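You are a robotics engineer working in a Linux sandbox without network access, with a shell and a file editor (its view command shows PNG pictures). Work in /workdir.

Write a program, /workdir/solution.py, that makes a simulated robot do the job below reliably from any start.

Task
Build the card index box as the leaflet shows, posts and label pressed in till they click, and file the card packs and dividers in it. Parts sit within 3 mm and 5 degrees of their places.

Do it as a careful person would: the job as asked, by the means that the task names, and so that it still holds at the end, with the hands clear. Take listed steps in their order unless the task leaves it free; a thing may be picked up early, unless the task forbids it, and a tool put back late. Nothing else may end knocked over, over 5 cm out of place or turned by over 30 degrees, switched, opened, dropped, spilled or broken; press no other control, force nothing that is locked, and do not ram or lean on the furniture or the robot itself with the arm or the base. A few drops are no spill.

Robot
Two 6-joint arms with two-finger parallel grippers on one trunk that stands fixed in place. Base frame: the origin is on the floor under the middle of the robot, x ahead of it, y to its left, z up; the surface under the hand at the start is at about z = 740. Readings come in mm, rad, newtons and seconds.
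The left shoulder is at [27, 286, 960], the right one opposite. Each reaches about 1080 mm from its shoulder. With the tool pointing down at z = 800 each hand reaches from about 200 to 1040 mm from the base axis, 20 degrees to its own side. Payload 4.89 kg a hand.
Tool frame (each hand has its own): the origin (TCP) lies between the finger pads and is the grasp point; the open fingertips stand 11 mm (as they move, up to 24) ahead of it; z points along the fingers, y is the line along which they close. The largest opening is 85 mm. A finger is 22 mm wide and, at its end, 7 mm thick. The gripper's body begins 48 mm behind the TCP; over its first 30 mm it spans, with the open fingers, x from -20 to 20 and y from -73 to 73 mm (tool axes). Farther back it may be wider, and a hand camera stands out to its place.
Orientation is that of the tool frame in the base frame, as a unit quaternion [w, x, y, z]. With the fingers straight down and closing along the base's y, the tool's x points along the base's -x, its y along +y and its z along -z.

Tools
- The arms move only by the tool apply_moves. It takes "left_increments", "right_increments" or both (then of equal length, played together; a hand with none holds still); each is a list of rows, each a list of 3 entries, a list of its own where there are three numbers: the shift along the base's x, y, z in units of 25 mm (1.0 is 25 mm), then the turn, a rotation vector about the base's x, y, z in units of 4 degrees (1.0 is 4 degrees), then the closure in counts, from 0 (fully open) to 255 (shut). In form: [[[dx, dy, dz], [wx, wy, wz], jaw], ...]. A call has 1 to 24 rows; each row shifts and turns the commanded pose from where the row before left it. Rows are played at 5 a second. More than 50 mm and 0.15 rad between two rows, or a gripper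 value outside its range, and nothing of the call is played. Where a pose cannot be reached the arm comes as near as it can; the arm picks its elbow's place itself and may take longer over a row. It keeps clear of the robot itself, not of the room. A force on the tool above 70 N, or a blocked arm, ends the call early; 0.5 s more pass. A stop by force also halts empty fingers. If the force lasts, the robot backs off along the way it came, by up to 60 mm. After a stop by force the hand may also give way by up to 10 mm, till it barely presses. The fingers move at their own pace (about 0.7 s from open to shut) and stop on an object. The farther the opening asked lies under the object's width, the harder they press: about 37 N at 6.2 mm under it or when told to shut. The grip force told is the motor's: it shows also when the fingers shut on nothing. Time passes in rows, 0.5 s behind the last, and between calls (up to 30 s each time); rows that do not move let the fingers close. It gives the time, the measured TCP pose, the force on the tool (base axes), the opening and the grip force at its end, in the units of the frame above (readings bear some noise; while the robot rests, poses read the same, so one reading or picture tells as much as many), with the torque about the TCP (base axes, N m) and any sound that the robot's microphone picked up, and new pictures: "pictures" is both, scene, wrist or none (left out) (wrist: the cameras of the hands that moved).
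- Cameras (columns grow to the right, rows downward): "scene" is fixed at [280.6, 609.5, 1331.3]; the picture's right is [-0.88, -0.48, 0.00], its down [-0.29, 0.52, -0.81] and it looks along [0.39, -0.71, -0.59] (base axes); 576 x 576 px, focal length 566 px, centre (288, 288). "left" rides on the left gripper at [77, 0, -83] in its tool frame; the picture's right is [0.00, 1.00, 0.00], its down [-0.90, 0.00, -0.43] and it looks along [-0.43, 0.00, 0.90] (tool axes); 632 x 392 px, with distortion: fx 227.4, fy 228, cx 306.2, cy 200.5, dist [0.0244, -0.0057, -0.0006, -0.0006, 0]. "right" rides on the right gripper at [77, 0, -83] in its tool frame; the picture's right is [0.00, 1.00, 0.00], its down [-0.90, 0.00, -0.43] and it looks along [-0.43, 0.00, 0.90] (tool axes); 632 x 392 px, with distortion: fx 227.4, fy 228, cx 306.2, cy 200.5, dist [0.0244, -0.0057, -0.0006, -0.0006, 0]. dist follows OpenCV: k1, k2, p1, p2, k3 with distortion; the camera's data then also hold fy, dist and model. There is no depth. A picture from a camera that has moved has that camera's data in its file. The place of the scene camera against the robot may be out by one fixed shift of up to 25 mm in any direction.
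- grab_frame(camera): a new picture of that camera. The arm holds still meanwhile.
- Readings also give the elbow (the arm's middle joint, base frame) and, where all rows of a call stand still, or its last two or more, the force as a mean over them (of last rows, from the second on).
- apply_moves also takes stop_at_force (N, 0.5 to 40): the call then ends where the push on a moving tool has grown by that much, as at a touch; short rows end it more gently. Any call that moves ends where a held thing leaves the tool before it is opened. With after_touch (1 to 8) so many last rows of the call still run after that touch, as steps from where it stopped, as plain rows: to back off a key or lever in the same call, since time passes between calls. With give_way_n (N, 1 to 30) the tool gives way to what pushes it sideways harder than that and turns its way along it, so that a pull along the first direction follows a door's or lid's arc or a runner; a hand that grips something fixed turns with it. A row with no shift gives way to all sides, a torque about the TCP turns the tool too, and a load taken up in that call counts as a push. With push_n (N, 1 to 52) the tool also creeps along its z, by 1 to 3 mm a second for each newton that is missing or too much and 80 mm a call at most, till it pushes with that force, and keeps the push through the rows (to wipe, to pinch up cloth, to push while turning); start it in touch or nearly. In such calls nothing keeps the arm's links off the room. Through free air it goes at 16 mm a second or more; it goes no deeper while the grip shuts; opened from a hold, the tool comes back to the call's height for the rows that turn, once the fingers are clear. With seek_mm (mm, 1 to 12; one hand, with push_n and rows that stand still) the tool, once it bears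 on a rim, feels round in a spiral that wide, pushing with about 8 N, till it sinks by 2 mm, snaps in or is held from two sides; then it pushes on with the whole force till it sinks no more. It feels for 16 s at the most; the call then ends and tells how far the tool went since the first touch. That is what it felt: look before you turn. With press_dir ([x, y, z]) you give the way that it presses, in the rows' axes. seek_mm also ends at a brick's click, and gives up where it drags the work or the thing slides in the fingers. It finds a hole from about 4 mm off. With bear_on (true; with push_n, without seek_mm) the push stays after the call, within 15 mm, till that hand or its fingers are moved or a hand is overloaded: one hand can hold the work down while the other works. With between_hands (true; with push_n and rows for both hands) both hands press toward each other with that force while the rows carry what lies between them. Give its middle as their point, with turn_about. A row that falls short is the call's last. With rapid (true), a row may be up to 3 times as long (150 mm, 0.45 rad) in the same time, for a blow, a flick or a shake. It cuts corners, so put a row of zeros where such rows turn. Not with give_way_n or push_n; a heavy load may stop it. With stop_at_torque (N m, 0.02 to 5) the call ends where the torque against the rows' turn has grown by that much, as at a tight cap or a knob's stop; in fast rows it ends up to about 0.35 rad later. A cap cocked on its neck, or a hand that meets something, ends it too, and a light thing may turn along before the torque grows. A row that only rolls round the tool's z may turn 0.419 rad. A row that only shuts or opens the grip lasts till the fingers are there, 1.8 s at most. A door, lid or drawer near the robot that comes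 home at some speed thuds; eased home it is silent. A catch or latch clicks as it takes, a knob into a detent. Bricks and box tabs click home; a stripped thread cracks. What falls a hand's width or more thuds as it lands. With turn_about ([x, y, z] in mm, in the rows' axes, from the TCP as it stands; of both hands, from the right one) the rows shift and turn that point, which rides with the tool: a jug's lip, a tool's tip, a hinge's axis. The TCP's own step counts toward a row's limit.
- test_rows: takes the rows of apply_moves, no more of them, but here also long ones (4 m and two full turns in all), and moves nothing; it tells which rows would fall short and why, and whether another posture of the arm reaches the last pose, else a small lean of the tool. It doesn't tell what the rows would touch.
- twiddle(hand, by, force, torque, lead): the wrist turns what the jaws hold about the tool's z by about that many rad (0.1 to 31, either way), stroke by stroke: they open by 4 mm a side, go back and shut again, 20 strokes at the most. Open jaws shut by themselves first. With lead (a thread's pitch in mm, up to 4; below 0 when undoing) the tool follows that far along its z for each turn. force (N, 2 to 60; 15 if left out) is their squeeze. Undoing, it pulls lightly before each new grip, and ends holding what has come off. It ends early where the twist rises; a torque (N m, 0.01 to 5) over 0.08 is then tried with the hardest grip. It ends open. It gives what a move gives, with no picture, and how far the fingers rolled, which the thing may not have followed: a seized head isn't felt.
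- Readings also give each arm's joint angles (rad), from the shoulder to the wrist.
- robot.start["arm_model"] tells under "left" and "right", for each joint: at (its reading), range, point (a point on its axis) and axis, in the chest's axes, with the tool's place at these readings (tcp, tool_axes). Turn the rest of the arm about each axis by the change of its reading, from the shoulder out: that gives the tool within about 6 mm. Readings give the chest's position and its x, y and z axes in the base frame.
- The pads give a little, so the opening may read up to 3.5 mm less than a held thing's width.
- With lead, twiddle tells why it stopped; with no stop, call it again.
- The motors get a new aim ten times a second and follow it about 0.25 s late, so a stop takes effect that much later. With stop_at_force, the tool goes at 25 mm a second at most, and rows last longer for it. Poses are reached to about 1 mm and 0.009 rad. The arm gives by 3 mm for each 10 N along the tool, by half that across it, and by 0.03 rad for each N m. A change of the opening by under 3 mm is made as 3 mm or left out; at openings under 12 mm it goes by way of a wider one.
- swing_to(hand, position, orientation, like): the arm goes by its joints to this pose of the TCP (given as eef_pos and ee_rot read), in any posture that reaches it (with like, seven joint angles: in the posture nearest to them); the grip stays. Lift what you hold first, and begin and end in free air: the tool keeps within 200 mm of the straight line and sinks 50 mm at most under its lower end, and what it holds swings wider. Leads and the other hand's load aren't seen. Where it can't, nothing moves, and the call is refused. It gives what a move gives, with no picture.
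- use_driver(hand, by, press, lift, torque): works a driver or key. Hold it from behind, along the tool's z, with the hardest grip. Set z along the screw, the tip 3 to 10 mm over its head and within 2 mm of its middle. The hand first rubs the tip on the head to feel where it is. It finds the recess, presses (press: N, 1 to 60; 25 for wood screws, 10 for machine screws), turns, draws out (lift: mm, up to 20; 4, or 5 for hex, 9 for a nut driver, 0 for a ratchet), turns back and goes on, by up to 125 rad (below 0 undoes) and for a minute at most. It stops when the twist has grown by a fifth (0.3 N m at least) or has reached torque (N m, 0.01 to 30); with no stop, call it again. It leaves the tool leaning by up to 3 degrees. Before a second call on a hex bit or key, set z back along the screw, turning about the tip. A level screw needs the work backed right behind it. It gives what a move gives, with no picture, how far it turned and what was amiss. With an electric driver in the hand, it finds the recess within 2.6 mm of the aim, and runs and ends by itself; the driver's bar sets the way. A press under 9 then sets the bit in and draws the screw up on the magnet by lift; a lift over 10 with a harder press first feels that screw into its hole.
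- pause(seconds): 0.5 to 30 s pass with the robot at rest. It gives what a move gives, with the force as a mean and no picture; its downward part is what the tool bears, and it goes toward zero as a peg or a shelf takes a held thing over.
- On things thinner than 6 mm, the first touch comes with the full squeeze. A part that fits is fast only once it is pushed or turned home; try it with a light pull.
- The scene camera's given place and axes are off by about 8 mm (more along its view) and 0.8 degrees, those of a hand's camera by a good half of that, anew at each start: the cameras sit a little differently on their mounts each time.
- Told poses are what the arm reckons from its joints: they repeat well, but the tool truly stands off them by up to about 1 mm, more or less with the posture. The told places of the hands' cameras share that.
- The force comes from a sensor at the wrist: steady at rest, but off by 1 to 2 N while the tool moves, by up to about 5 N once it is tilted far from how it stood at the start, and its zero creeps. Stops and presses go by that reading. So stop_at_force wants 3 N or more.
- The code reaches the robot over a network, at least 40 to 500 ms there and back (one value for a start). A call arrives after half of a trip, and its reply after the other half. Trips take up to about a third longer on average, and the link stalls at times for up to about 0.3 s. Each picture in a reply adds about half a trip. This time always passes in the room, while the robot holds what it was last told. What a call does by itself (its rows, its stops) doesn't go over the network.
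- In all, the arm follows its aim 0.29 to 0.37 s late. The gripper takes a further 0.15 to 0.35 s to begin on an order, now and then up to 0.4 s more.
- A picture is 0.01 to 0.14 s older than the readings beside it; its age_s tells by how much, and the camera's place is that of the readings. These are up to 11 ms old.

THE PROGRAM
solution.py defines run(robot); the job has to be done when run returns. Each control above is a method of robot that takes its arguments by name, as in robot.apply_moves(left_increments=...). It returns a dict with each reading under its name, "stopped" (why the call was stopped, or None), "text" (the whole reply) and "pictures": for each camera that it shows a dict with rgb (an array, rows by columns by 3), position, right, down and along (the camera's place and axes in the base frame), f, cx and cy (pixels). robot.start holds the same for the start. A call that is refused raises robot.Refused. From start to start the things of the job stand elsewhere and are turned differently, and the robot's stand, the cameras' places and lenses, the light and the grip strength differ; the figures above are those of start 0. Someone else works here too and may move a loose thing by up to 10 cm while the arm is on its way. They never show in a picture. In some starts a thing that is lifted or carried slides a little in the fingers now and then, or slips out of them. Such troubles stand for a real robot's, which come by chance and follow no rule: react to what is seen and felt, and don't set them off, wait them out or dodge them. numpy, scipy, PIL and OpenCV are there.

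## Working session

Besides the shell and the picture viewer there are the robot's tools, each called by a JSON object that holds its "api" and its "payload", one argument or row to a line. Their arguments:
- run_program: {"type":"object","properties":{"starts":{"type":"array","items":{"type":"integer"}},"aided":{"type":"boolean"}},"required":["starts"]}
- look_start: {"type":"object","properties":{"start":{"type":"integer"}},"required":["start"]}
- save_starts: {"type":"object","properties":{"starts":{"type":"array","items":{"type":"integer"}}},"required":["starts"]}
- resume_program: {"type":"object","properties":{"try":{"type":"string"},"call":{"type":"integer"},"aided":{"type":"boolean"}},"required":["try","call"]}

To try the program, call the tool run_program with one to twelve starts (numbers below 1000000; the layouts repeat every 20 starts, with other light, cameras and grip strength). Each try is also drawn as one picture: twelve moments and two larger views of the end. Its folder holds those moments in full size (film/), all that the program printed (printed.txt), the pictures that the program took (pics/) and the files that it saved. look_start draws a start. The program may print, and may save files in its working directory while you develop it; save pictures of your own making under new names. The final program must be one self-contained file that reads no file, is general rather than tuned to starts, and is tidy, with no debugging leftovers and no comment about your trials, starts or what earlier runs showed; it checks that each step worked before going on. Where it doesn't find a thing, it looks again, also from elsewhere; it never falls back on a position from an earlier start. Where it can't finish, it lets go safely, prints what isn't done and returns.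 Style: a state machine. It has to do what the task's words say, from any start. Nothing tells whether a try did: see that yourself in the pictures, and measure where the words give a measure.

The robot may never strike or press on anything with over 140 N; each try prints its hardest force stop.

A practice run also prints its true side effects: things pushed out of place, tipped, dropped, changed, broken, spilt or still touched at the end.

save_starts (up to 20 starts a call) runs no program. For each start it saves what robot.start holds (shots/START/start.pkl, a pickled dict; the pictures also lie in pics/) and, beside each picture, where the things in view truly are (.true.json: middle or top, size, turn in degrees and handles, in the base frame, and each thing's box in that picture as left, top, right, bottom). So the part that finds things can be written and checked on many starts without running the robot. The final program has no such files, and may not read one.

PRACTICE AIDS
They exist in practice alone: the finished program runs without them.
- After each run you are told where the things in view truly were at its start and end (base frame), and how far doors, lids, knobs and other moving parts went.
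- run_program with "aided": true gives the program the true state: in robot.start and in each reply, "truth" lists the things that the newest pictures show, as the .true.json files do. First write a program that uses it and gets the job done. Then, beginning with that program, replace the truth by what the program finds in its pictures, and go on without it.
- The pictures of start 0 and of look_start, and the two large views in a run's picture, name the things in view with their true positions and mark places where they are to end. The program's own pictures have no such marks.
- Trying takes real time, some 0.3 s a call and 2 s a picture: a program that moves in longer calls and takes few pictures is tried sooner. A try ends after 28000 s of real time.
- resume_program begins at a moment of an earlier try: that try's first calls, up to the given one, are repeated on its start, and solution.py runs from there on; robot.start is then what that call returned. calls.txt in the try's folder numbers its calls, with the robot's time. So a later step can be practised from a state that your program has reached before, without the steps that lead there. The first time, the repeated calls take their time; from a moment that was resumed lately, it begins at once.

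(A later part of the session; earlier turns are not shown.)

```bash
cd /workdir; cat src/i_job.py
```

```text
# --------------------------------------------------------------------------
# The job
# --------------------------------------------------------------------------

MOST_VISITS = 14  # to one state for one part
OVER_ALL = TABLE + 150  # a height at which the fingers are clear of all parts
CLEARANCE = 25.0  # under a part that is carried
CORNER_INSET = 4.0  # a divider's first corner goes in this far from the end of its slit
UPRIGHT = 1.6 * DEG  # a divider that leans more may slide away
LOOSE_GAP = 6.0  # of the fingers that set a divider upright
HEAVIEST = 3.5  # N; a greater load is more than the part

# Offsets (along, across, skew) at which a part is offered again when it has not gone in
ACROSS = ((0, -1, 0), (0, 1, 0), (0, -2, 0), (0, 2, 0))
AROUND = ((0, 0, 0), (0.8, 0, 0), (-0.8, 0, 0), (0, 0.5, 0), (0, -0.5, 0), (0, 0, 0.5), (0, 0, -0.5),
          (1.6, 0, 0), (-1.6, 0, 0))


class State(Enum):
    """Each state is the method of Job that bears its name, and gives the next state."""
    CALIBRATE = auto()
    NEXT_STEP = auto()
    FIND = auto()
    GRASP = auto()
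    CARRY = auto()
    GAUGE = auto()
    ALIGN = auto()
    INSERT = auto()
    FEEL = auto()
    SEAT = auto()
    SETTLE = auto()
    RELEASE = auto()
    PRESS = auto()
    CHECK = auto()
    STRAIGHTEN = auto()
    LOST = auto()
    LOCATE = auto()
    PICK_UP = auto()
    DRAG = auto()
    LAY_DOWN = auto()
    SHOW = auto()
    HAND_OVER = auto()
    REVIEW = auto()
    GIVE_UP = auto()
    FINISH = auto()
    DONE = auto()


class Job:
    def __init__(self, robot):
        self.robot, self.kit = robot, Kit()
        self.base = self.kit.base
        self.hands = {side: Hand(robot, side, self.kit) for side in ("left", "right")}
        self.hand = self.part = None
        self.grip = None  # the tool in the part's frame, as it is meant to hold the part
        self.held = None  # the part in the tool's frame, as it was taken
        self.spare, self.tried = None, []  # the grip on a fallen part, and the tool poses tried at it
        self.visits = Counter()
        self.shaken, self.reviews = [], 0

    def run(self):
        state = State.CALIBRATE
        while state is not State.DONE:
            try:
                self.visits[state] += 1
                if self.visits[state] > MOST_VISITS:
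                    raise Trouble(f"too many attempts at the {self.part.name}")
                state = getattr(self, state.name.lower())()
            except Slipped:
                state = State.FINISH if self.visits[State.GIVE_UP] else State.CHECK if self.part.done else State.LOST
            except (Trouble, self.robot.Refused) as trouble:
                print(f"Cannot go on: {trouble}.")
                state = {State.GIVE_UP: State.FINISH, State.FINISH: State.DONE}.get(state, State.GIVE_UP)
        left = [part.name for part in self.kit.parts if not part.done]
        print(f"Not done: {', '.join(left)}." if left else "The box is built and filled.")

    # ---- helpers

    def use(self, hand):
        """Parks the other hand, and goes on with this one."""
        if hand is not self.hand:
            self.other(hand).park()
            self.hand = hand

    def take_up(self, part):
        self.part, self.tried = part, []
        self.visits.clear()
        self.use(self.hands[part.kind.side])

    def note_shaking(self, *kinds):
        self.shaken = [part for part in self.kit.on(self.base)
                       if (part.kind in kinds or part in self.shaken) and part is not self.part]

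    def other(self, hand):
        return self.hands["right" if hand.side == "left" else "left"]

    def must_find(self, holder):
        if not search(self.hand, holder):
            raise Trouble(f"the {holder.name} was not found")

    def seat_pose(self):
        return self.base.pose @ self.part.seat

    def best_grip(self):
        """Of the two ways round to hold the part, the one that strains the wrist less."""
        roll, part = self.hand.roll, self.part
        return min(part.grips(), key=lambda grip: max(abs(roll(self.seat_pose() @ grip)),
                                                      abs(roll(part.pose @ grip)) - 30 * DEG))

    def look_at_part(self):
        """A picture from above the part and a little to one side."""
        part = self.part
        above = levelled(part.pose, part.pose[2, 3]) @ shift(-part.grip_x, 0, 45) @ self.grip
        self.hand.travel(above @ shift(-35 if part.shape.size[0] > 100 else 0, -50 * np.sign(above[0, 1]), 0))
        return self.hand.look()

    def take_hold(self, hand):
        """Notes that the part is in this hand: square between the pads, and otherwise as it stood."""
        part = self.part
        x, _, z, _, pitch, _ = to_vector(inverse(part.pose @ self.grip) @ hand.pose)
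        part.parent, part.local = hand, inverse(self.grip @ shift(x, 0, z) @ turn(y=pitch))
        self.held = part.local

    def look_at_held(self):
        """Fits the held part and the base to a new picture, and tells whether the base is there."""
        view = self.hand.look()
        self.part.local = self.held
        fit([view], [self.part], self.part, IN_HAND, centre=shift(*self.grip[:3, 3]))
        return track(view, self.kit, self.base)

    def clear_height(self):
        """The height at which the part's foot clears all that stands between its rack and the base."""
        others = [part for part in self.kit.parts if part.known and part.parent in (self.part.rack, self.base, None)]
        return max(part.pose[2, 3] + part.shape.size[2] for part in others) + CLEARANCE

    def leading_point(self):
        """The point of the part's foot that goes in first, as a frame in the part's."""
        part = self.part
        x, y = part.shape.size[:2] / 2
        return shift(math.copysign(x, part.grip_x) * bool(part.kind.pitch), -y * bool(part.kind.lean))

    def goal(self, height):
        """Where the part is on its way in, this far from the seat."""
        kind, lead = self.part.kind, self.leading_point()
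        end = np.sign(lead[0, 3])
        slant = shift(-end * CORNER_INSET, 3 * kind.lean) @ turn(x=kind.lean, y=end * kind.pitch)
        rim = lead @ shift(z=kind.entry)
        return self.seat_pose() @ rim @ slant @ shift(z=height) @ inverse(rim)

    def tool_for(self, height):
        return self.goal(height) @ inverse(self.part.local)

    def height_over_seat(self):
        return (inverse(self.seat_pose()) @ self.part.pose @ self.leading_point())[2, 3]

    def entered(self):
        return self.height_over_seat() < self.part.kind.entry - 2.5

    def line_up(self, goal, tolerance=0.25):
        """Corrects the aim until the readings put the part's foot at the goal."""
        hand, part, lead = self.hand, self.part, self.leading_point()
        for attempt in range(6):
            foot = part.pose @ lead
            error = to_vector(inverse(foot) @ goal @ lead)
            skew = abs(error[5]) * part.shape.size[0] / 2
            if attempt and max(abs(error[0]) / 1.5, abs(error[1]), skew, abs(error[2]) / 4) < tolerance:
                return
            error[3:5] *= length(error[3:5]) > 0.5 * DEG
            error[5] *= skew > 0.2
            aim = foot @ from_vector(error) @ inverse(foot) @ hand.aim
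            hand.move(shift(z=4) @ aim, aim, speed=6)

    def advance(self, height, **options):
        """Moves the part along its own height till it is this far over the seat; False at a touch."""
        step = self.part.pose[:3, 2] * (height - self.height_over_seat())
        return self.hand.move(shift(*step) @ self.hand.aim, **options)

    def poke(self, along=0.0, across=0.0, skew=0.0):
        """Offers the part to its seat, and tells whether it went in."""
        kind = self.part.kind
        self.line_up(self.goal(kind.entry + 2) @ shift(along, across) @ turn(z=2 * skew / self.part.shape.size[0]))
        self.advance(kind.entry - 5.5, speed=GENTLE, stop_at_force=kind.push)
        return self.entered()

    def retry(self):
        """Draws the part back.  By turns, the other hand looks at it or the base is searched for anew."""
        part = self.part
        self.advance(part.kind.entry + 15, speed=CAREFUL)
        if self.visits[State.CARRY] % 2:
            self.spare = Grip(self.grip, part.shape.size[1], part.kind.opening, part.kind.depth, fit_for_use=True)
            return State.SHOW
        search(self.hand, self.base)
        return State.CARRY

    def inspect(self, pose, grip):
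        """Holds the part out at this pose for the other hand, which looks at it from behind this grip."""
        giver, taker, part = self.hand, self.other(self.hand), self.part
        giver.travel(pose)
        taker.set_opening(WIDEST)
        views, gripper = [], Body("gripper", gripper_shape(giver.gap), local=giver.pose)
        for aside in (50, 0, -50):
            taker.travel(part.pose @ grip @ shift(0, aside, -100), 0 if views else TRAVEL_HEIGHT)
            views.append(taker.look())
            views[-1].bodies = [gripper, part]
        return find_in_hand(views, part, giver)

    def set_down(self, hand):
        """Lowers what the hand holds till it touches the bare table."""
        target = shift(*MEETING) @ DOWN
        hand.travel(target)
        lowest = transform(self.part.pose, self.part.shape.points)[:, 2].min()
        hand.move(shift(z=TABLE - lowest - 20) @ target, speed=4, stop_at_force=4)

    # ---- states: getting ready

    def calibrate(self):
        kit = self.kit
        for hand, rack in ((self.hands["left"], kit.panel_rack), (self.hands["right"], kit.card_rack)):
            self.use(hand)
            for _ in range(4):
                hand.mount = hand.told_mount
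                self.must_find(self.base)
                if calibrate_camera(hand):
                    break
            else:
                raise Trouble(f"the {hand.side} camera could not be calibrated")
            self.must_find(rack)
        kit.back = (kit.card_rack.pose[0, 3] + kit.panel_rack.pose[0, 3]) / 2 + LEAFLET_BEHIND
        return State.NEXT_STEP

    def next_step(self):
        waiting = [part for part in self.kit.parts if not part.done]
        if not waiting:
            return State.REVIEW
        self.take_up(waiting[0])
        self.note_shaking(DIVIDER)
        return State.FIND

    # ---- states: fetching a part

    def find(self):
        part = self.part
        part.local = part.slot
        self.grip = self.best_grip()
        self.hand.set_opening(part.kind.opening)
        view = self.look_at_part()
        if not track(view, self.kit, part.rack):
            self.must_find(part.rack)
            return State.FIND
        if stands_in_place(view, part):
            return State.GRASP
        part.local = part.slot
        part.lose()
        return State.LOCATE

    def grasp(self):
        hand, part = self.hand, self.part
        part.attach(part.parent, levelled(part.pose, part.pose[2, 3]))
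        target = part.pose @ self.grip
        hand.move(shift(z=45) @ target, speed=25)
        if not (hand.move(target, speed=5, stop_at_force=8) and hand.close_on(part.shape.size[1])):
            return State.LOST
        self.take_hold(hand)
        hand.move(shift(z=20) @ hand.aim, speed=5)
        return State.CARRY

    def carry(self):
        target = self.tool_for(self.clear_height() - self.seat_pose()[2, 3])
        self.hand.travel(target, target[2, 3])
        if self.look_at_held():
            return State.GAUGE
        self.must_find(self.base)
        return State.CARRY

    # ---- states: putting it in

    def gauge(self):
        """Touches the rim beside the seat, which tells how far the part sticks out of the fingers."""
        part, entry = self.part, self.part.kind.entry
        beside = shift(y=-5.5 if part.kind is PACK else -3.5)
        self.hand.move(self.goal(entry + 16) @ beside @ inverse(part.local), speed=10, stop_at_force=5)
        self.line_up(self.goal(entry + 12) @ beside, 0.6)
        if self.advance(entry - 4, speed=GENTLE, stop_at_force=4):
            return self.retry()
        slide = self.height_over_seat() - entry
        if part.kind is PACK and slide > 1.2:
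            part.local = self.held
            fit_sag(self.hand.look(), part, slide)
            self.held = part.local
        elif abs(slide) > 0.8:
            part.local = self.held = self.held @ shift(z=-slide)
        return State.ALIGN

    def align(self):
        self.hand.move(shift(z=4) @ self.hand.aim, self.tool_for(self.part.kind.entry + 8), speed=10)
        return State.INSERT if self.look_at_held() else self.retry()

    def insert(self):
        self.hand.clicked = False
        return State.SEAT if self.poke() else State.FEEL

    def feel(self):
        """Feels for the seat round the place where the part has met the rim."""
        kind = self.part.kind
        if kind.clicks:
            self.hand.play(self.hand.still(2), push_n=8, seek_mm=4)
        else:
            any(self.poke(*offset) for offset in (ACROSS if kind.pitch else AROUND))
        return State.SEAT if self.entered() else self.retry()

    def seat(self):
        hand, part = self.hand, self.part
        if part.kind.pitch:
            lead = self.leading_point()
            end = np.sign(lead[0, 3])
            self.advance(2.5, speed=2)
            along = self.seat_pose()[:3, 0] * end
            hand.move(shift(*along * (CORNER_INSET + 1.5)) @ hand.aim, speed=0.5, stop_at_force=3)
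            corner = part.pose @ lead @ shift(z=part.kind.entry - self.height_over_seat())
            hand.move(*(corner @ turn(y=-end * part.kind.pitch * share) @ inverse(corner) @ hand.aim
                        for share in (1 / 3, 2 / 3, 1)))
        if self.height_over_seat() > 8:
            self.advance(4, speed=3, stop_at_force=9)
        self.advance(-2, speed=1, stop_at_force=part.kind.push + 2)
        if not hand.clicked and self.height_over_seat() > (5.5 if part.kind.clicks else 2.0):
            return self.retry()
        return State.SETTLE if part.kind is PACK else State.RELEASE

    def settle(self):
        """A pack has play in its bay.  It is left at the front, clear of the divider behind it."""
        hand, part = self.hand, self.part
        if not track(hand.look(), self.kit, self.base):
            return self.retry()
        seat, lead = self.seat_pose(), self.leading_point()
        x = transform(inverse(seat), part.pose[:3, 3])[0]
        goal = seat @ shift(x, -1.0, 0.3) @ lead @ turn(x=part.kind.lean) @ inverse(lead)
        hand.home_in(goal @ inverse(part.local), speed=1)
        return State.RELEASE

    def release(self):
        hand, part = self.hand, self.part
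        part.parent, part.local = self.base, part.seat
        hand.open_to(part.shape.size[1] + (4 if part.kind.lean else 6))
        hand.move(hand.aim @ shift(z=-part.kind.depth - 6), speed=5)
        return State.PRESS if part.kind.clicks and not hand.clicked else State.CHECK

    def press(self):
        """Presses on the part with the shut fingers, harder and harder till it clicks."""
        hand, part = self.hand, self.part
        top = self.seat_pose() @ shift(z=fingertip_reach(0) + part.shape.size[2] - self.grip[2, 3]) @ self.grip
        hand.set_opening(0)
        hand.travel(shift(z=12) @ top)
        hand.open_to(0)
        hand.move(shift(z=-1) @ top, speed=3, stop_at_force=5)
        for force in (14, 22, 30, 38, 46, 52):
            if not hand.clicked:
                relief = shift(*hand.force[:2] / SIDE_STIFFNESS)
                hand.play(hand.rows_to(relief @ hand.aim, FAST) + hand.still(6), push_n=force)
        home = hand.clicked or abs(hand.pose[2, 3] - top[2, 3]) < 1.2
        hand.move(shift(z=30) @ hand.aim, speed=CAREFUL)
        return State.CHECK if home else State.LOST

    def check(self):
        """Looks whether the part stands in its seat."""
        part = self.part
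        self.hand.set_opening(part.kind.opening)
        view = self.look_at_part()
        if not track(view, self.kit, self.base):
            self.must_find(self.base)
            return State.CHECK
        if not (is_filed(view, part) if part.kind is DIVIDER else stands_in_place(view, part)):
            return State.LOST
        part.local, part.done = part.seat, True
        return State.STRAIGHTEN if part.kind is DIVIDER else State.NEXT_STEP

    def straighten(self):
        """A divider stays upright only if it is let go at rest.  The fingers, a little open, turn
        about its tab till they pinch it lightly, and then free it by turning back slowly."""
        hand, part = self.hand, self.part
        hand.set_opening(part.kind.opening)
        hand.travel(self.seat_pose() @ shift(z=25) @ self.grip)
        hand.play(hand.still(8))
        view = hand.look()
        if not track(view, self.kit, self.base):
            return State.CHECK
        if abs(lean_of(view, part)) < UPRIGHT:
            return State.NEXT_STEP
        if self.visits[State.STRAIGHTEN] == MOST_VISITS:
            print(f"The {part.name} does not stay upright.")
            return State.NEXT_STEP
        self.note_shaking(DIVIDER)
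        if hand.move(self.seat_pose() @ self.grip, speed=5, stop_at_force=6):
            hand.open_to(LOOSE_GAP)
            hand.home_in(hand.aim @ turn(z=7 * DEG), speed=5)
            for _ in range(12):
                if hand.squeeze < 0.8:
                    hand.move(hand.aim @ turn(z=0.6 * DEG))
            pinch = hand.aim
            hand.move(*(pinch @ turn(z=-back * DEG) for back in np.arange(0.25, 6, 0.25)))
            hand.open_to(LOOSE_GAP + 10)
        hand.move(shift(z=20) @ hand.aim, speed=5)
        return State.STRAIGHTEN

    # ---- states: getting a lost part back

    def lost(self):
        self.part.lose()
        for hand in (self.other(self.hand), self.hand):
            hand.let_go()
        self.other(self.hand).park()
        self.note_shaking(DIVIDER, PACK)
        return State.LOCATE

    def locate(self):
        """Finds the part.  It may have fallen back into its slot, or right into its seat."""
        part = self.part
        if not look_for(self.hand, part):
            raise Trouble(f"the {part.name} was not found")
        if sits_at(part, part.rack.pose @ part.slot, 3) and self.visits[State.FIND] < 5:
            part.parent, part.local = part.rack, part.slot
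            return State.FIND
        if not sits_at(part, self.seat_pose(), part.kind.entry - 1 if part.kind.clicks else 1.5):
            return State.PICK_UP
        part.parent, part.local, part.done = self.base, part.seat, not part.kind.clicks
        self.grip, self.hand.clicked = self.best_grip(), False
        return State.PRESS if part.kind.clicks else State.STRAIGHTEN if part.kind is DIVIDER else State.NEXT_STEP

    def pick_up(self):
        """Takes the part as it lies.  The open fingertips feel for the floor under it."""
        hand, part = self.hand, self.part
        grip = self.spare = plan_grip(hand, self.other(hand), part, self.tried)
        if grip is None:
            return State.DRAG
        target = part.pose @ grip.tool
        self.tried.append(target)
        growth = fingertip_reach(grip.width) - fingertip_reach(grip.opening)
        hand.set_opening(grip.opening)
        hand.travel(target @ shift(z=-max(50, (OVER_ALL - target[2, 3]) / -target[2, 2])))
        unloaded = hand.load()
        if not hand.move(target @ shift(z=-grip.depth - 10), speed=CAREFUL, stop_at_force=6):
            return State.LOST
        hand.home_in(hand.aim, speed=5)
        hand.move(hand.aim @ shift(z=grip.depth + 10 + growth + 2), speed=2, stop_at_force=4)
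        if (inverse(target) @ hand.pose)[2, 3] < growth - grip.depth - 3:
            return State.LOST
        hand.move(hand.aim @ shift(z=-max(growth - 0.7, 0)))
        if not hand.close_on(grip.width):
            return State.LOST
        part.attach(hand, part.pose)
        taken = hand.aim
        if not hand.move(shift(z=25) @ taken, speed=4, stop_at_force=10) or hand.load() - unloaded > HEAVIEST:
            hand.move(taken, speed=4, stop_at_force=15)
            return State.LOST
        if not (grip.fit_for_use and target[2, 2] < -math.cos(3 * DEG)):
            return State.SHOW
        self.grip = grip.tool
        self.take_hold(hand)
        return State.CARRY

    def drag(self):
        """Slides a part, under the fingertips, out of a place that is too narrow for a grip."""
        hand, part = self.hand, self.part
        plan = plan_drag(hand, part)
        if plan is None:
            raise Trouble(f"the {part.name} lies where it cannot be taken")
        tool, step = plan
        hand.set_opening(DRAG_GAP)
        hand.travel(shift(z=OVER_ALL - tool[2, 3]) @ tool)
        if hand.move(shift(z=15) @ tool, speed=CAREFUL, stop_at_force=6):
            hand.move(shift(z=-10) @ tool, speed=2, stop_at_force=4)
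            hand.play(hand.still(6) + hand.rows_to(step @ hand.aim, 2), push_n=8, stop_at_force=16)
            part.local = hand.pose @ inverse(tool) @ part.pose
        return State.LOST

    def lay_down(self):
        """Puts the part on the bare table, where it can be taken in a better way."""
        self.set_down(self.hand)
        return State.LOST

    def show(self):
        """The other hand looks at how the part lies in the fingers."""
        giver, taker, grip = self.hand, self.other(self.hand), self.spare
        poses = meeting(giver, taker, self.part, grip)
        seen = poses is not None and self.inspect(*poses)
        if seen and not grip.fit_for_use:
            self.grip = poses[1]
            return State.HAND_OVER
        taker.park()
        if not (grip.fit_for_use and (seen or self.visits[State.SHOW] < 3)):
            return State.LAY_DOWN
        self.grip = grip.tool
        self.take_hold(giver)
        return State.CARRY

    def hand_over(self):
        giver, taker, part = self.hand, self.other(self.hand), self.part
        target, width = part.pose @ self.grip, part.shape.size[1]
        taker.set_opening(width + 14)
        taker.move(target @ shift(z=-100), speed=CAREFUL)
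        taker.home_in(target @ shift(z=-part.kind.depth - 12), speed=CAREFUL)
        if not (taker.move(taker.aim @ shift(z=part.kind.depth + 12), speed=3, stop_at_force=5)
                and taker.close_on(width)):
            taker.let_go()
            taker.park()
            return State.SHOW if self.visits[State.HAND_OVER] % 2 else State.LAY_DOWN
        self.take_hold(taker)
        giver.let_go()
        self.use(taker)
        return State.CARRY

    # ---- states: ending

    def review(self):
        """Looks once more at each part that later work may have shaken."""
        self.reviews += 1
        if not self.shaken or self.reviews > 2 * MOST_VISITS:
            return State.FINISH
        self.take_up(self.shaken.pop())
        self.grip = self.best_grip()
        return State.CHECK

    def give_up(self):
        for hand in self.hands.values():
            if self.part is not None and self.part.parent is not hand:
                hand.let_go()
                hand.park()
        if self.part is not None and isinstance(self.part.parent, Hand):
            self.set_down(self.part.parent)
            self.part.parent.let_go()
        return State.FINISH

    def finish(self):
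        for hand in self.hands.values():
            hand.park()
        return State.DONE


def run(robot):
    Job(robot).run()
```

```bash
cd /workdir; cat src/g_locating.py; cat src/f_finding.py
```

```text
# --------------------------------------------------------------------------
# Locating a part that has fallen, however it lies
# --------------------------------------------------------------------------

DIRECTIONS = 12  # into which the edges in a picture are sorted
HEIGHTS = TABLE + np.arange(0, 150, 2.0)  # at which an edge of a fallen part may be
FAR = 1000.0
EVEN = 0.6  # speaks neither for nor against a part: where the picture is burnt out, or on a label's card
SIGHTS = ((0, 0), (22, 0), (10, 24), (10, -24))  # tilts of the camera, ahead and aside, in degrees
AROUND_A_FALL = ((0, 0), (-120, 0), (100, 0), (0, 160), (0, -160), (-220, 120), (-220, -120))
FLIPS = (np.eye(4), turn(x=math.pi), turn(y=math.pi), turn(z=math.pi))


class Clues:
    """What a picture shows of a lost part: its colour, and edges that no known thing explains."""

    def __init__(self, view, part):
        self.view = view
        rgb = cv2.GaussianBlur(view.rgb, (0, 0), 0.8)
        chromas, brightness = chroma(rgb) - view.white, rgb.mean(2)
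        pale = (np.linalg.norm(chromas, axis=2) < 0.3) & (brightness > 0.55 * np.median(brightness))
        painted = pale if part.kind is PANEL else has_paint(chromas, part.paint)
        unsure = (rgb.max(2) > 240) | (pale & maximum_filter(painted, 31) & (part.kind is LABEL))
        self.painted = np.maximum(painted, EVEN * unsure)
        rows, columns = np.mgrid[:rgb.shape[0]:2, :rgb.shape[1]:2] + 0.5
        ends = view.eye + FAR * view.rays(np.c_[columns.ravel(), rows.ravel()])
        self.depth = FAR * view.sight(ends).reshape(rows.shape)

        down, right = np.gradient(rgb, axis=(0, 1)) / (brightness[..., None] + 25)
        doubled = ((right + 1j * down) ** 2).mean(2)
        strength = np.abs(doubled) / (np.abs(doubled) + (1.5 * FAINTEST_EDGE) ** 2)
        angles = np.arange(DIRECTIONS) * math.pi / DIRECTIONS
        self.edges = np.array([strength * np.cos(np.angle(doubled) / 2 - angle) ** 24 for angle in angles])
        known = Edges(view, [body for body in view.bodies if body.known], 0)
        explained = np.zeros(self.edges.shape, bool)
        explained[(self.direction(known.normals), *self.cells(view.project(known.points)[0]))] = True
        self.edges *= ~maximum_filter(explained, (3, 5, 5), mode="wrap")

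    @staticmethod
    def direction(normals):
        return np.rint(np.arctan2(normals[..., 1], normals[..., 0]) * DIRECTIONS / math.pi).astype(int) % DIRECTIONS

    def cells(self, pixels):
        return tuple(np.clip(np.rint(pixels[..., 1 - axis]).astype(int), 0, self.painted.shape[axis] - 1)
                     for axis in (0, 1))

    def in_sight(self, points):
        pixels, inside = self.view.project(points)
        rows, columns = self.cells(pixels)
        free = np.linalg.norm(points - self.view.eye, axis=-1) < self.depth[rows // 2, columns // 2] + 3
        return pixels, inside & free

    def edge_score(self, starts, ends):
        """For lines in the room: their length in pixels that lies on edges, less that which does not."""
        shares = (np.arange(6)[:, None] + 0.5) / 6
        pixels, seen = self.in_sight(starts[..., None, :] + (ends - starts)[..., None, :] * shares)
        along = pixels[..., -1:, :] - pixels[..., :1, :]
        found = self.edges[(self.direction(along[..., ::-1] * [-1, 1]), *self.cells(pixels))]
        return ((found - 0.25) * seen * np.linalg.norm(along, axis=-1)).sum(-1) / 5

    def paint_score(self, points):
        pixels, seen = self.in_sight(points)
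        return ((self.painted[self.cells(pixels)] - EVEN) * seen).mean(-1)

    def segments(self):
        """The longest straight, unexplained edges that have the part's colour on one side."""
        pictures = (16 * np.sqrt(self.view.rgb.mean(2)), cv2.GaussianBlur(self.painted * 100.0, (0, 0), 1.0))
        found = (cv2.createLineSegmentDetector().detect(picture.astype(np.uint8))[0] for picture in pictures)
        results = []
        for a, b in (line.reshape(2, 2) for lines in found if lines is not None for line in lines):
            pixels, normal = np.linspace(a, b, 12), unit((b - a)[::-1] * [-1, 1])
            painted = max(self.painted[self.cells(pixels + side * normal)].mean() for side in (-2, 2))
            fresh = self.edges[(self.direction(normal), *self.cells(pixels))].mean()
            if length(b - a) > 12 and painted > 0.5 and fresh > 0.3:
                results.append((length(b - a) * fresh, np.array([a, b], float)))
        return [ends for _, ends in sorted(results, key=lambda result: -result[0])[:20]]


def lines_in_room(clues, longest):
    """Gives each segment of each picture the heights at which the other pictures show it, too."""
    results = []
    for own in clues:
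        for segment in own.segments():
            first, second = (own.view.eye + np.outer((HEIGHTS - own.view.eye[2]) / min(ray[2], -0.1), ray)
                             for ray in own.view.rays(segment))
            i, j = np.nonzero(np.linalg.norm(first[:, None] - second, axis=2) < longest + 3)
            if len(i):
                scores = sum(other.edge_score(first[i], second[j]) for other in clues if other is not own)
                results.append((scores.max(), first[i[scores.argmax()]], second[j[scores.argmax()]]))
    return [(a, b) for _, a, b in sorted(results, key=lambda result: -result[0])[:24]]


def boxes_along(a, b, size):
    """The frames of all boxes of this size that have a corner at a, and an edge that runs through b."""
    along = unit(b - a)
    across = unit(np.cross(along, [0.36, 0.48, 0.8]))
    rolls = Rotation.from_rotvec(np.outer(np.arange(0, 360, 4) * DEG, along)).as_matrix()
    frames = rolls @ np.c_[along, across, np.cross(along, across)]
    for axis in np.flatnonzero(size > length(b - a) - 4):
        for side in (-1, 1):
            poses = np.tile(np.eye(4), (len(frames), 1, 1))
            poses[:, :3, :3] = np.roll(frames, axis, axis=2)
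            poses[:, :3, 3] = a + poses[:, :3, :3] @ (np.roll([1, 1, side], axis) * size / 2)
            yield from poses


def box_scores(clues, poses, size):
    """How well boxes of this size, with their middles at these poses, agree with the pictures."""
    def placed(points):
        return np.einsum("nij,mj->nmi", poses[:, :3, :3], points) + poses[:, None, :3, 3]

    faces = np.array([np.roll([0, a, b], axis) for axis in range(3) for a in (-1, 1) for b in (-1, 1)])
    starts, ends = (placed((faces + end * (faces == 0)) * size / 2) for end in (-1, 1))
    inner = placed((qmc.Sobol(3, seed=0).random(16) - 0.5) * size * 0.8)
    scores = 0.0
    for each in clues:
        eye = np.einsum("nij,ni->nj", poses[:, :3, :3], each.view.eye - poses[:, :3, 3])
        fronts = (eye[:, None] * faces > size / 2).sum(2)
        edges = each.edge_score(starts, ends)
        scores += (edges * (fronts == 1) + 0.3 * np.maximum(edges, 0) * (fronts == 2)).sum(1)
        scores += size.sum() * each.paint_score(inner)
    return scores


def is_possible(part, kit):
    """Whether the part, as it is thought to lie, leaves the table and the other things their room."""
    points = transform(part.pose, part.shape.inner)
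    shares = [np.mean(other.shape.distance(transform(inverse(other.pose), points)) < 3) for other in kit.others(part)]
    if part.kind is DIVIDER:
        tab = transform(part.pose, [[part.grip_x, 0, part.shape.size[2] - 6]])
        shares += [holder.shape.distance(transform(inverse(holder.pose), tab))[0] < -3 for holder in kit.holders]
        points = np.vstack([points, tab])
    return max(shares, default=0) < 0.5 and points[:, 2].min() > TABLE - 2


def refinements(views, part, pose):
    """Fits the part, starting from a box at this pose: each way round, and also lying level.
    Gives the likelihood of each pose."""
    middle = shift(*part.shape.middle)
    for flip in FLIPS[:{DIVIDER: 4, LABEL: 2}.get(part.kind, 1)]:
        part.local = pose @ flip @ inverse(middle)
        fit(views, [part], part, ANYHOW, (4, 2, 5, 0, 0, 0) if views[0].is_mask else None, middle)
        axis = np.abs(part.pose[2, :3]).argmax()
        tilt = np.cross(part.pose[2, :3], np.eye(3)[axis] * np.sign(part.pose[2, axis]))
        if axis == 2 or length(tilt) > 3.5 * DEG:
            yield 1.0
        if length(tilt) < 14 * DEG:
            part.local = part.pose @ middle @ turn(*-tilt) @ inverse(middle)
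            fit(views, [part], part, np.r_[ANYHOW[:3], np.where(np.arange(3) == axis, ANYHOW[3], 1e-4)], centre=middle)
            yield 1.1


def likely_boxes(clues, size):
    """The poses, a little apart from each other, at which a box of this size agrees best with the pictures."""
    poses = np.array([pose for line in lines_in_room(clues, size.max()) for a, b in (line, line[::-1])
                      for pose in boxes_along(a, b, size)]).reshape(-1, 4, 4)
    scores = box_scores(clues, poses, size)
    for _ in range(min(14, len(poses))):
        pose = poses[scores.argmax()]
        scores[np.linalg.norm(poses[:, :3, 3] - pose[:3, 3], axis=1) < 4] = -np.inf
        yield pose


def locate_in(views, kit, part):
    """Searches some pictures for a part in any pose, and tells whether it was found."""
    part.parent, part.local = None, None
    clues, size, middle = [Clues(view, part) for view in views], part.shape.core, shift(*part.shape.middle)
    usual = [holder.pose @ place @ turn(x=lean * DEG) for lean in range(-12, 13, 3)
             for holder, place in ((part.rack, part.slot), (kit.base, part.seat))] + [part.last_seen]
    masks = [view.mask(part.paint) for view in views if part.kind is DIVIDER]  # tell it from one that it leans on
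    results = [(0.0, None)]
    for pose in (*likely_boxes(clues, size), *(pose @ middle for pose in usual)):
        for likelihood in refinements(masks + views, part, pose):
            paint = np.mean([each.paint_score(transform(part.pose, part.shape.inner)) for each in clues])
            if paint > -0.05 and is_possible(part, kit) and support(views, [part]) > 0.55:
                found, expected = count_edges(masks + views, [part])
                score = box_scores(clues, (part.pose @ middle)[None], size)[0]
                results.append((likelihood * (score + (2 * found - expected) * part.shape.spacing), part.local))
    part.local = max(results, key=lambda result: result[0])[1]
    return part.known


def line_contrast(views, part, height):
    """How strongly the part's faces are lined at this height."""
    contrasts = [0.0]
    for view in views:
        side = np.sign(transform(inverse(part.pose), view.eye)[1])
        z, x = np.meshgrid(height + np.arange(-2.5, 2.6), np.linspace(-0.42, 0.42, 48) * part.shape.size[0])
        points = transform(part.pose, np.c_[x.ravel(), np.full(x.size, side * part.shape.size[1] / 2), z.ravel()])
        pixels, inside = view.project(points)
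        seen = (inside & ~view.hidden(points, part, own=False)).reshape(8, -1).all(1)
        strips = np.log(np.maximum(view.colours(pixels[None]).mean(2), 0) + 8).reshape(8, 6, -1).mean(1)
        contrasts += np.abs(np.diff(strips[seen], 2)).mean(1).tolist()
    return np.median(contrasts)


def is_upside_down(views, part):
    """Whether a part whose ends look alike has its top where its foot is thought to be."""
    height, line, up = part.shape.size[2], part.shape.line, part.pose[:3, 2]
    if abs(up[2]) > 0.7:
        return up[2] < 0
    if line:
        return line_contrast(views, part, height - line) > line_contrast(views, part, line)
    if abs(up @ part.last_seen[:3, 2]) > 0.7:
        return up @ part.last_seen[:3, 2] < 0
    return up[:2] @ (transform(part.pose, part.shape.middle) - part.last_seen[:3, 3])[:2] < 0


def set_right_way_round(views, part):
    """Of the poses in which the part looks alike, takes the one that is most likely its own."""
    middle = shift(*part.shape.middle)
    if part.kind not in (DIVIDER, LABEL) and is_upside_down(views, part):
        part.local = part.pose @ middle @ turn(x=math.pi) @ inverse(middle)
    if not part.is_handed and np.trace((inverse(part.last_seen) @ part.pose)[:2, :2]) < 0:
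        part.local = part.pose @ turn(z=math.pi)


def sits_at(part, pose, height):
    """Whether a part stands the right way round at this pose, and less than this much above it."""
    off = inverse(pose) @ part.pose
    along = off[0, 0] if part.is_handed else abs(off[0, 0])
    return (part.kind is POST or along > 0.99) and off[2, 2] > 0.99 and length(off[:2, 3]) < 2.5 and off[2, 3] < height


def survey(hand, place):
    """Pictures of a place on the table from several sides, to which the racks and the base are fitted."""
    kit, views = hand.kit, []
    point = np.r_[min(place[0], kit.back - 40), place[1], TABLE + 20]
    hand.set_opening(WIDEST)
    for ahead, aside in SIGHTS:
        target = hand.facing(point, 290, turn(aside * DEG, -ahead * DEG) @ turn(y=CLEAR_SIGHT) @ DOWN)
        hand.travel(target, 0 if views else TRAVEL_HEIGHT)
        views.append(hand.look())
    for holder in kit.holders:
        if not track(views[1], kit, holder):
            search_view(views[1], kit, holder)
    return views


def look_for(hand, part):
    """Searches for a part round where it was last seen, and tells whether it was found."""
    for place in part.last_seen[:2, 3] + AROUND_A_FALL:
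        for _ in range(2):
            views = survey(hand, place)
            if not locate_in(views, hand.kit, part):
                break
            middle = transform(part.pose, part.shape.middle)[:2]
            if length(middle - place) < 80:
                set_right_way_round(views, part)
                return True
            place = middle
    return False


# --------------------------------------------------------------------------
# Finding the things that stand on the table
# --------------------------------------------------------------------------

SURVEY_PLACES = ((650, 0), (650, 130), (650, -130), (740, 0), (560, 0), (720, 200), (580, -200))
SURVEY_DISTANCE = 400.0
CALIBRATION_VIEWS = ((0, 0), (85, 18), (85, -12), (0, 18), (-85, -12), (-85, 18))  # yaw and tilt, degrees

# How far a pose may be off: shifts along and turns about the thing's x, y and z
ON_TABLE = (20, 20, 0.05, 0.0002, 0.0002, 0.2)
ANYHOW = (10, 10, 10, 0.2, 0.2, 0.2)
UNCALIBRATED = (20, 20, 10, 0.03, 0.03, 0.2)
CLOSE = (2, 2, 1, 0, 0, 0.015)
NEAR = (8, 8, 3, 0, 0, 0.05)
WIDE = (14, 14, 8, 0, 0, 0.06)
HELD_ASKEW = (5, 4, 5, 0.04, 0.06, 0.04)
IN_HAND = (0.4, 0.05, 0.02, 0.0005, 0.002, 0.0005)


def track(view, kit, holder):
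    """Fits a thing that stands on the table to a new picture, and tells whether it is there."""
    before, results = holder.local, []
    bodies = [holder] + [part for part in kit.on(holder) if part.kind.sway < 0.04]
    for spread, handicap in ((CLOSE, 0.0), (NEAR, 0.05)):
        holder.local = levelled(before, TABLE)
        results.append((fit([view], bodies, holder, ON_TABLE, spread) - handicap, holder.local))
    holder.local = max(results, key=lambda result: result[0])[1]
    found = agreement(view, bodies, holder.pose) > (0.55 if holder is kit.base else 0.45)
    holder.local = holder.local if found else before
    return found


def search_view(view, kit, holder):
    """Searches a whole picture for a thing that stands on the table, with all that it holds."""
    bodies = [holder] + kit.on(holder)
    painted = [body for body in bodies if body.paint is not None]
    bright = [body for body in painted if length(body.paint) > 0.3]
    before, holder.local = holder.local, shift(z=TABLE)
    moves = paint_matches(view, bright, 3) if bright else []
    if holder is kit.base:
        moves += [move @ turn(z=quarter * 90 * DEG) for move in outline_matches(view, holder, 2)
                  for quarter in range(4)]
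    results = [(0.0, 0.0, None)]
    for move in moves:
        holder.local = move @ shift(z=TABLE)
        edges = fit([view], bodies, holder, (20, 20, 5, 0.01, 0.01, 0.2), WIDE)
        results.append((edges + np.mean([view.paint_share(body) for body in painted]), edges, holder.local))
    score, edges, best = max(results, key=lambda result: result[0])
    found = edges > (0.5 if bright else 0.75) and score > 1.1
    holder.local = levelled(best, TABLE) if found else before
    return found


def search(hand, holder):
    """Looks over the table from one place after another, and tells whether the thing was found."""
    across = 0 if holder is hand.kit.base else 220 * hand.sign
    if not hand.holding:
        hand.set_opening(WIDEST)
    for x, y in SURVEY_PLACES:
        hand.travel(hand.facing([x, across + y, TABLE], SURVEY_DISTANCE, turn(y=CLEAR_SIGHT) @ DOWN))
        view = hand.look()
        if not hand.white.any():
            hand.white = view.white = np.median(chroma(view.rgb[:len(view.rgb) // 2]), axis=(0, 1))
        if search_view(view, hand.kit, holder):
            return True
    return False


def calibrate_camera(hand):
    """Measures how the camera sits on the hand, by looking at the base from several sides."""
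    base, samples, views = hand.kit.base, [], []
    for yaw, tilt in CALIBRATION_VIEWS:
        target = hand.facing(transform(base.pose, [0, 0, BASE_TOP]), 190, turn(z=yaw * DEG) @ turn(y=tilt * DEG) @ DOWN)
        if samples:
            hand.move(target)
        else:
            hand.travel(target)
        view = hand.look()
        base.local = levelled(base.pose, TABLE)
        if fit([view], [base], base, UNCALIBRATED, WIDE) < 0.7:
            return False
        samples.append((view.tool, inverse(view.camera) @ base.pose))
        hand.mount, base.local, misfit = solve_mount(samples, hand.told_mount, TABLE)
        if misfit > 0.8:
            return False
        views.append(view)
    for view in views:
        view.camera = view.tool @ hand.mount
    hand.mount = shift(y=-np.median([finger_offset(view) for view in views])) @ hand.mount
    return True


def stands_in_place(view, part):
    """Fits a part that stands in a slot, and tells whether it is there."""
    sway, play = part.kind.sway, part.kind.slack[0] / 2
    edges = fit([view], [part], part, (play, 1, 0.02, sway, 0.0002, 0.01), (play, 2, 0, 1.2 * sway, 0, 0.01))
    return edges > 0.6 or (edges > 0.4 and part.kind is not PANEL and view.paint_share(part) > 0.6)


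def find_in_hand(views, part, hand):
    """Fits a part that may have slid or turned between the pads, and tells whether it is there."""
    before, results = part.local, []
    pinch = inverse(before) @ shift(z=fingertip_reach(hand.gap) - 5)
    for x, z, pitch in product((0, -8, 8), (0, 8), (0, -7, 7, -14, 14)):
        part.local = before @ pinch @ shift(x, 0, z) @ turn(y=pitch * DEG) @ inverse(pinch)
        results.append((fit(views, [part], part, ANYHOW, HELD_ASKEW, pinch), part.local))
    edges, best = max(results, key=lambda result: result[0])
    part.local = best if edges > 0.6 else before
    return edges > 0.6


def fit_sag(view, part, slide):
    """Fits a held part whose lowest corner has slid this far: straight down, or by turning between the pads."""
    before, results = part.local, []
    pinch = shift(part.grip_x, 0, part.shape.size[2] - part.kind.depth / 2)
    ends = np.outer((-0.5, 0.5), EX * part.shape.size[0])
    for pitch in np.arange(-9, 9.1, 0.5):
        turned = pinch @ turn(y=pitch * DEG) @ inverse(pinch)
        straight = slide + transform(turned, ends)[:, 2].min()
        if straight > -1:
            part.local = before @ shift(z=-straight) @ turned
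            results.append((fit([view], [part], part, IN_HAND, centre=pinch) - 0.01 * abs(pitch), part.local))
    part.local = max(results, key=lambda result: result[0])[1]


def lean_of(view, divider):
    """How far a divider leans back in its slit, by the outline of its colour."""
    mask, rim, results = view.mask(divider.paint), shift(z=divider.kind.entry), []
    for lean in np.arange(-7, 7.1, 0.25) * DEG:
        divider.local = divider.seat @ rim @ shift(y=SLIT_PLAY * np.sign(lean)) @ turn(x=-lean) @ inverse(rim)
        results.append((support([view, mask], [divider]), lean, divider.local))
    _, lean, divider.local = max(results, key=lambda result: result[0])
    return lean


def is_filed(view, divider):
    """Whether a divider stands in its slit.  Between two packs, only its top edge shows."""
    lean_of(view, divider)
    top = divider.shape.points[divider.shape.points[:, 2] >= TAB_FOOT]
    return view.paint_share(divider, top * [1, 0, 1]) > 0.6
```

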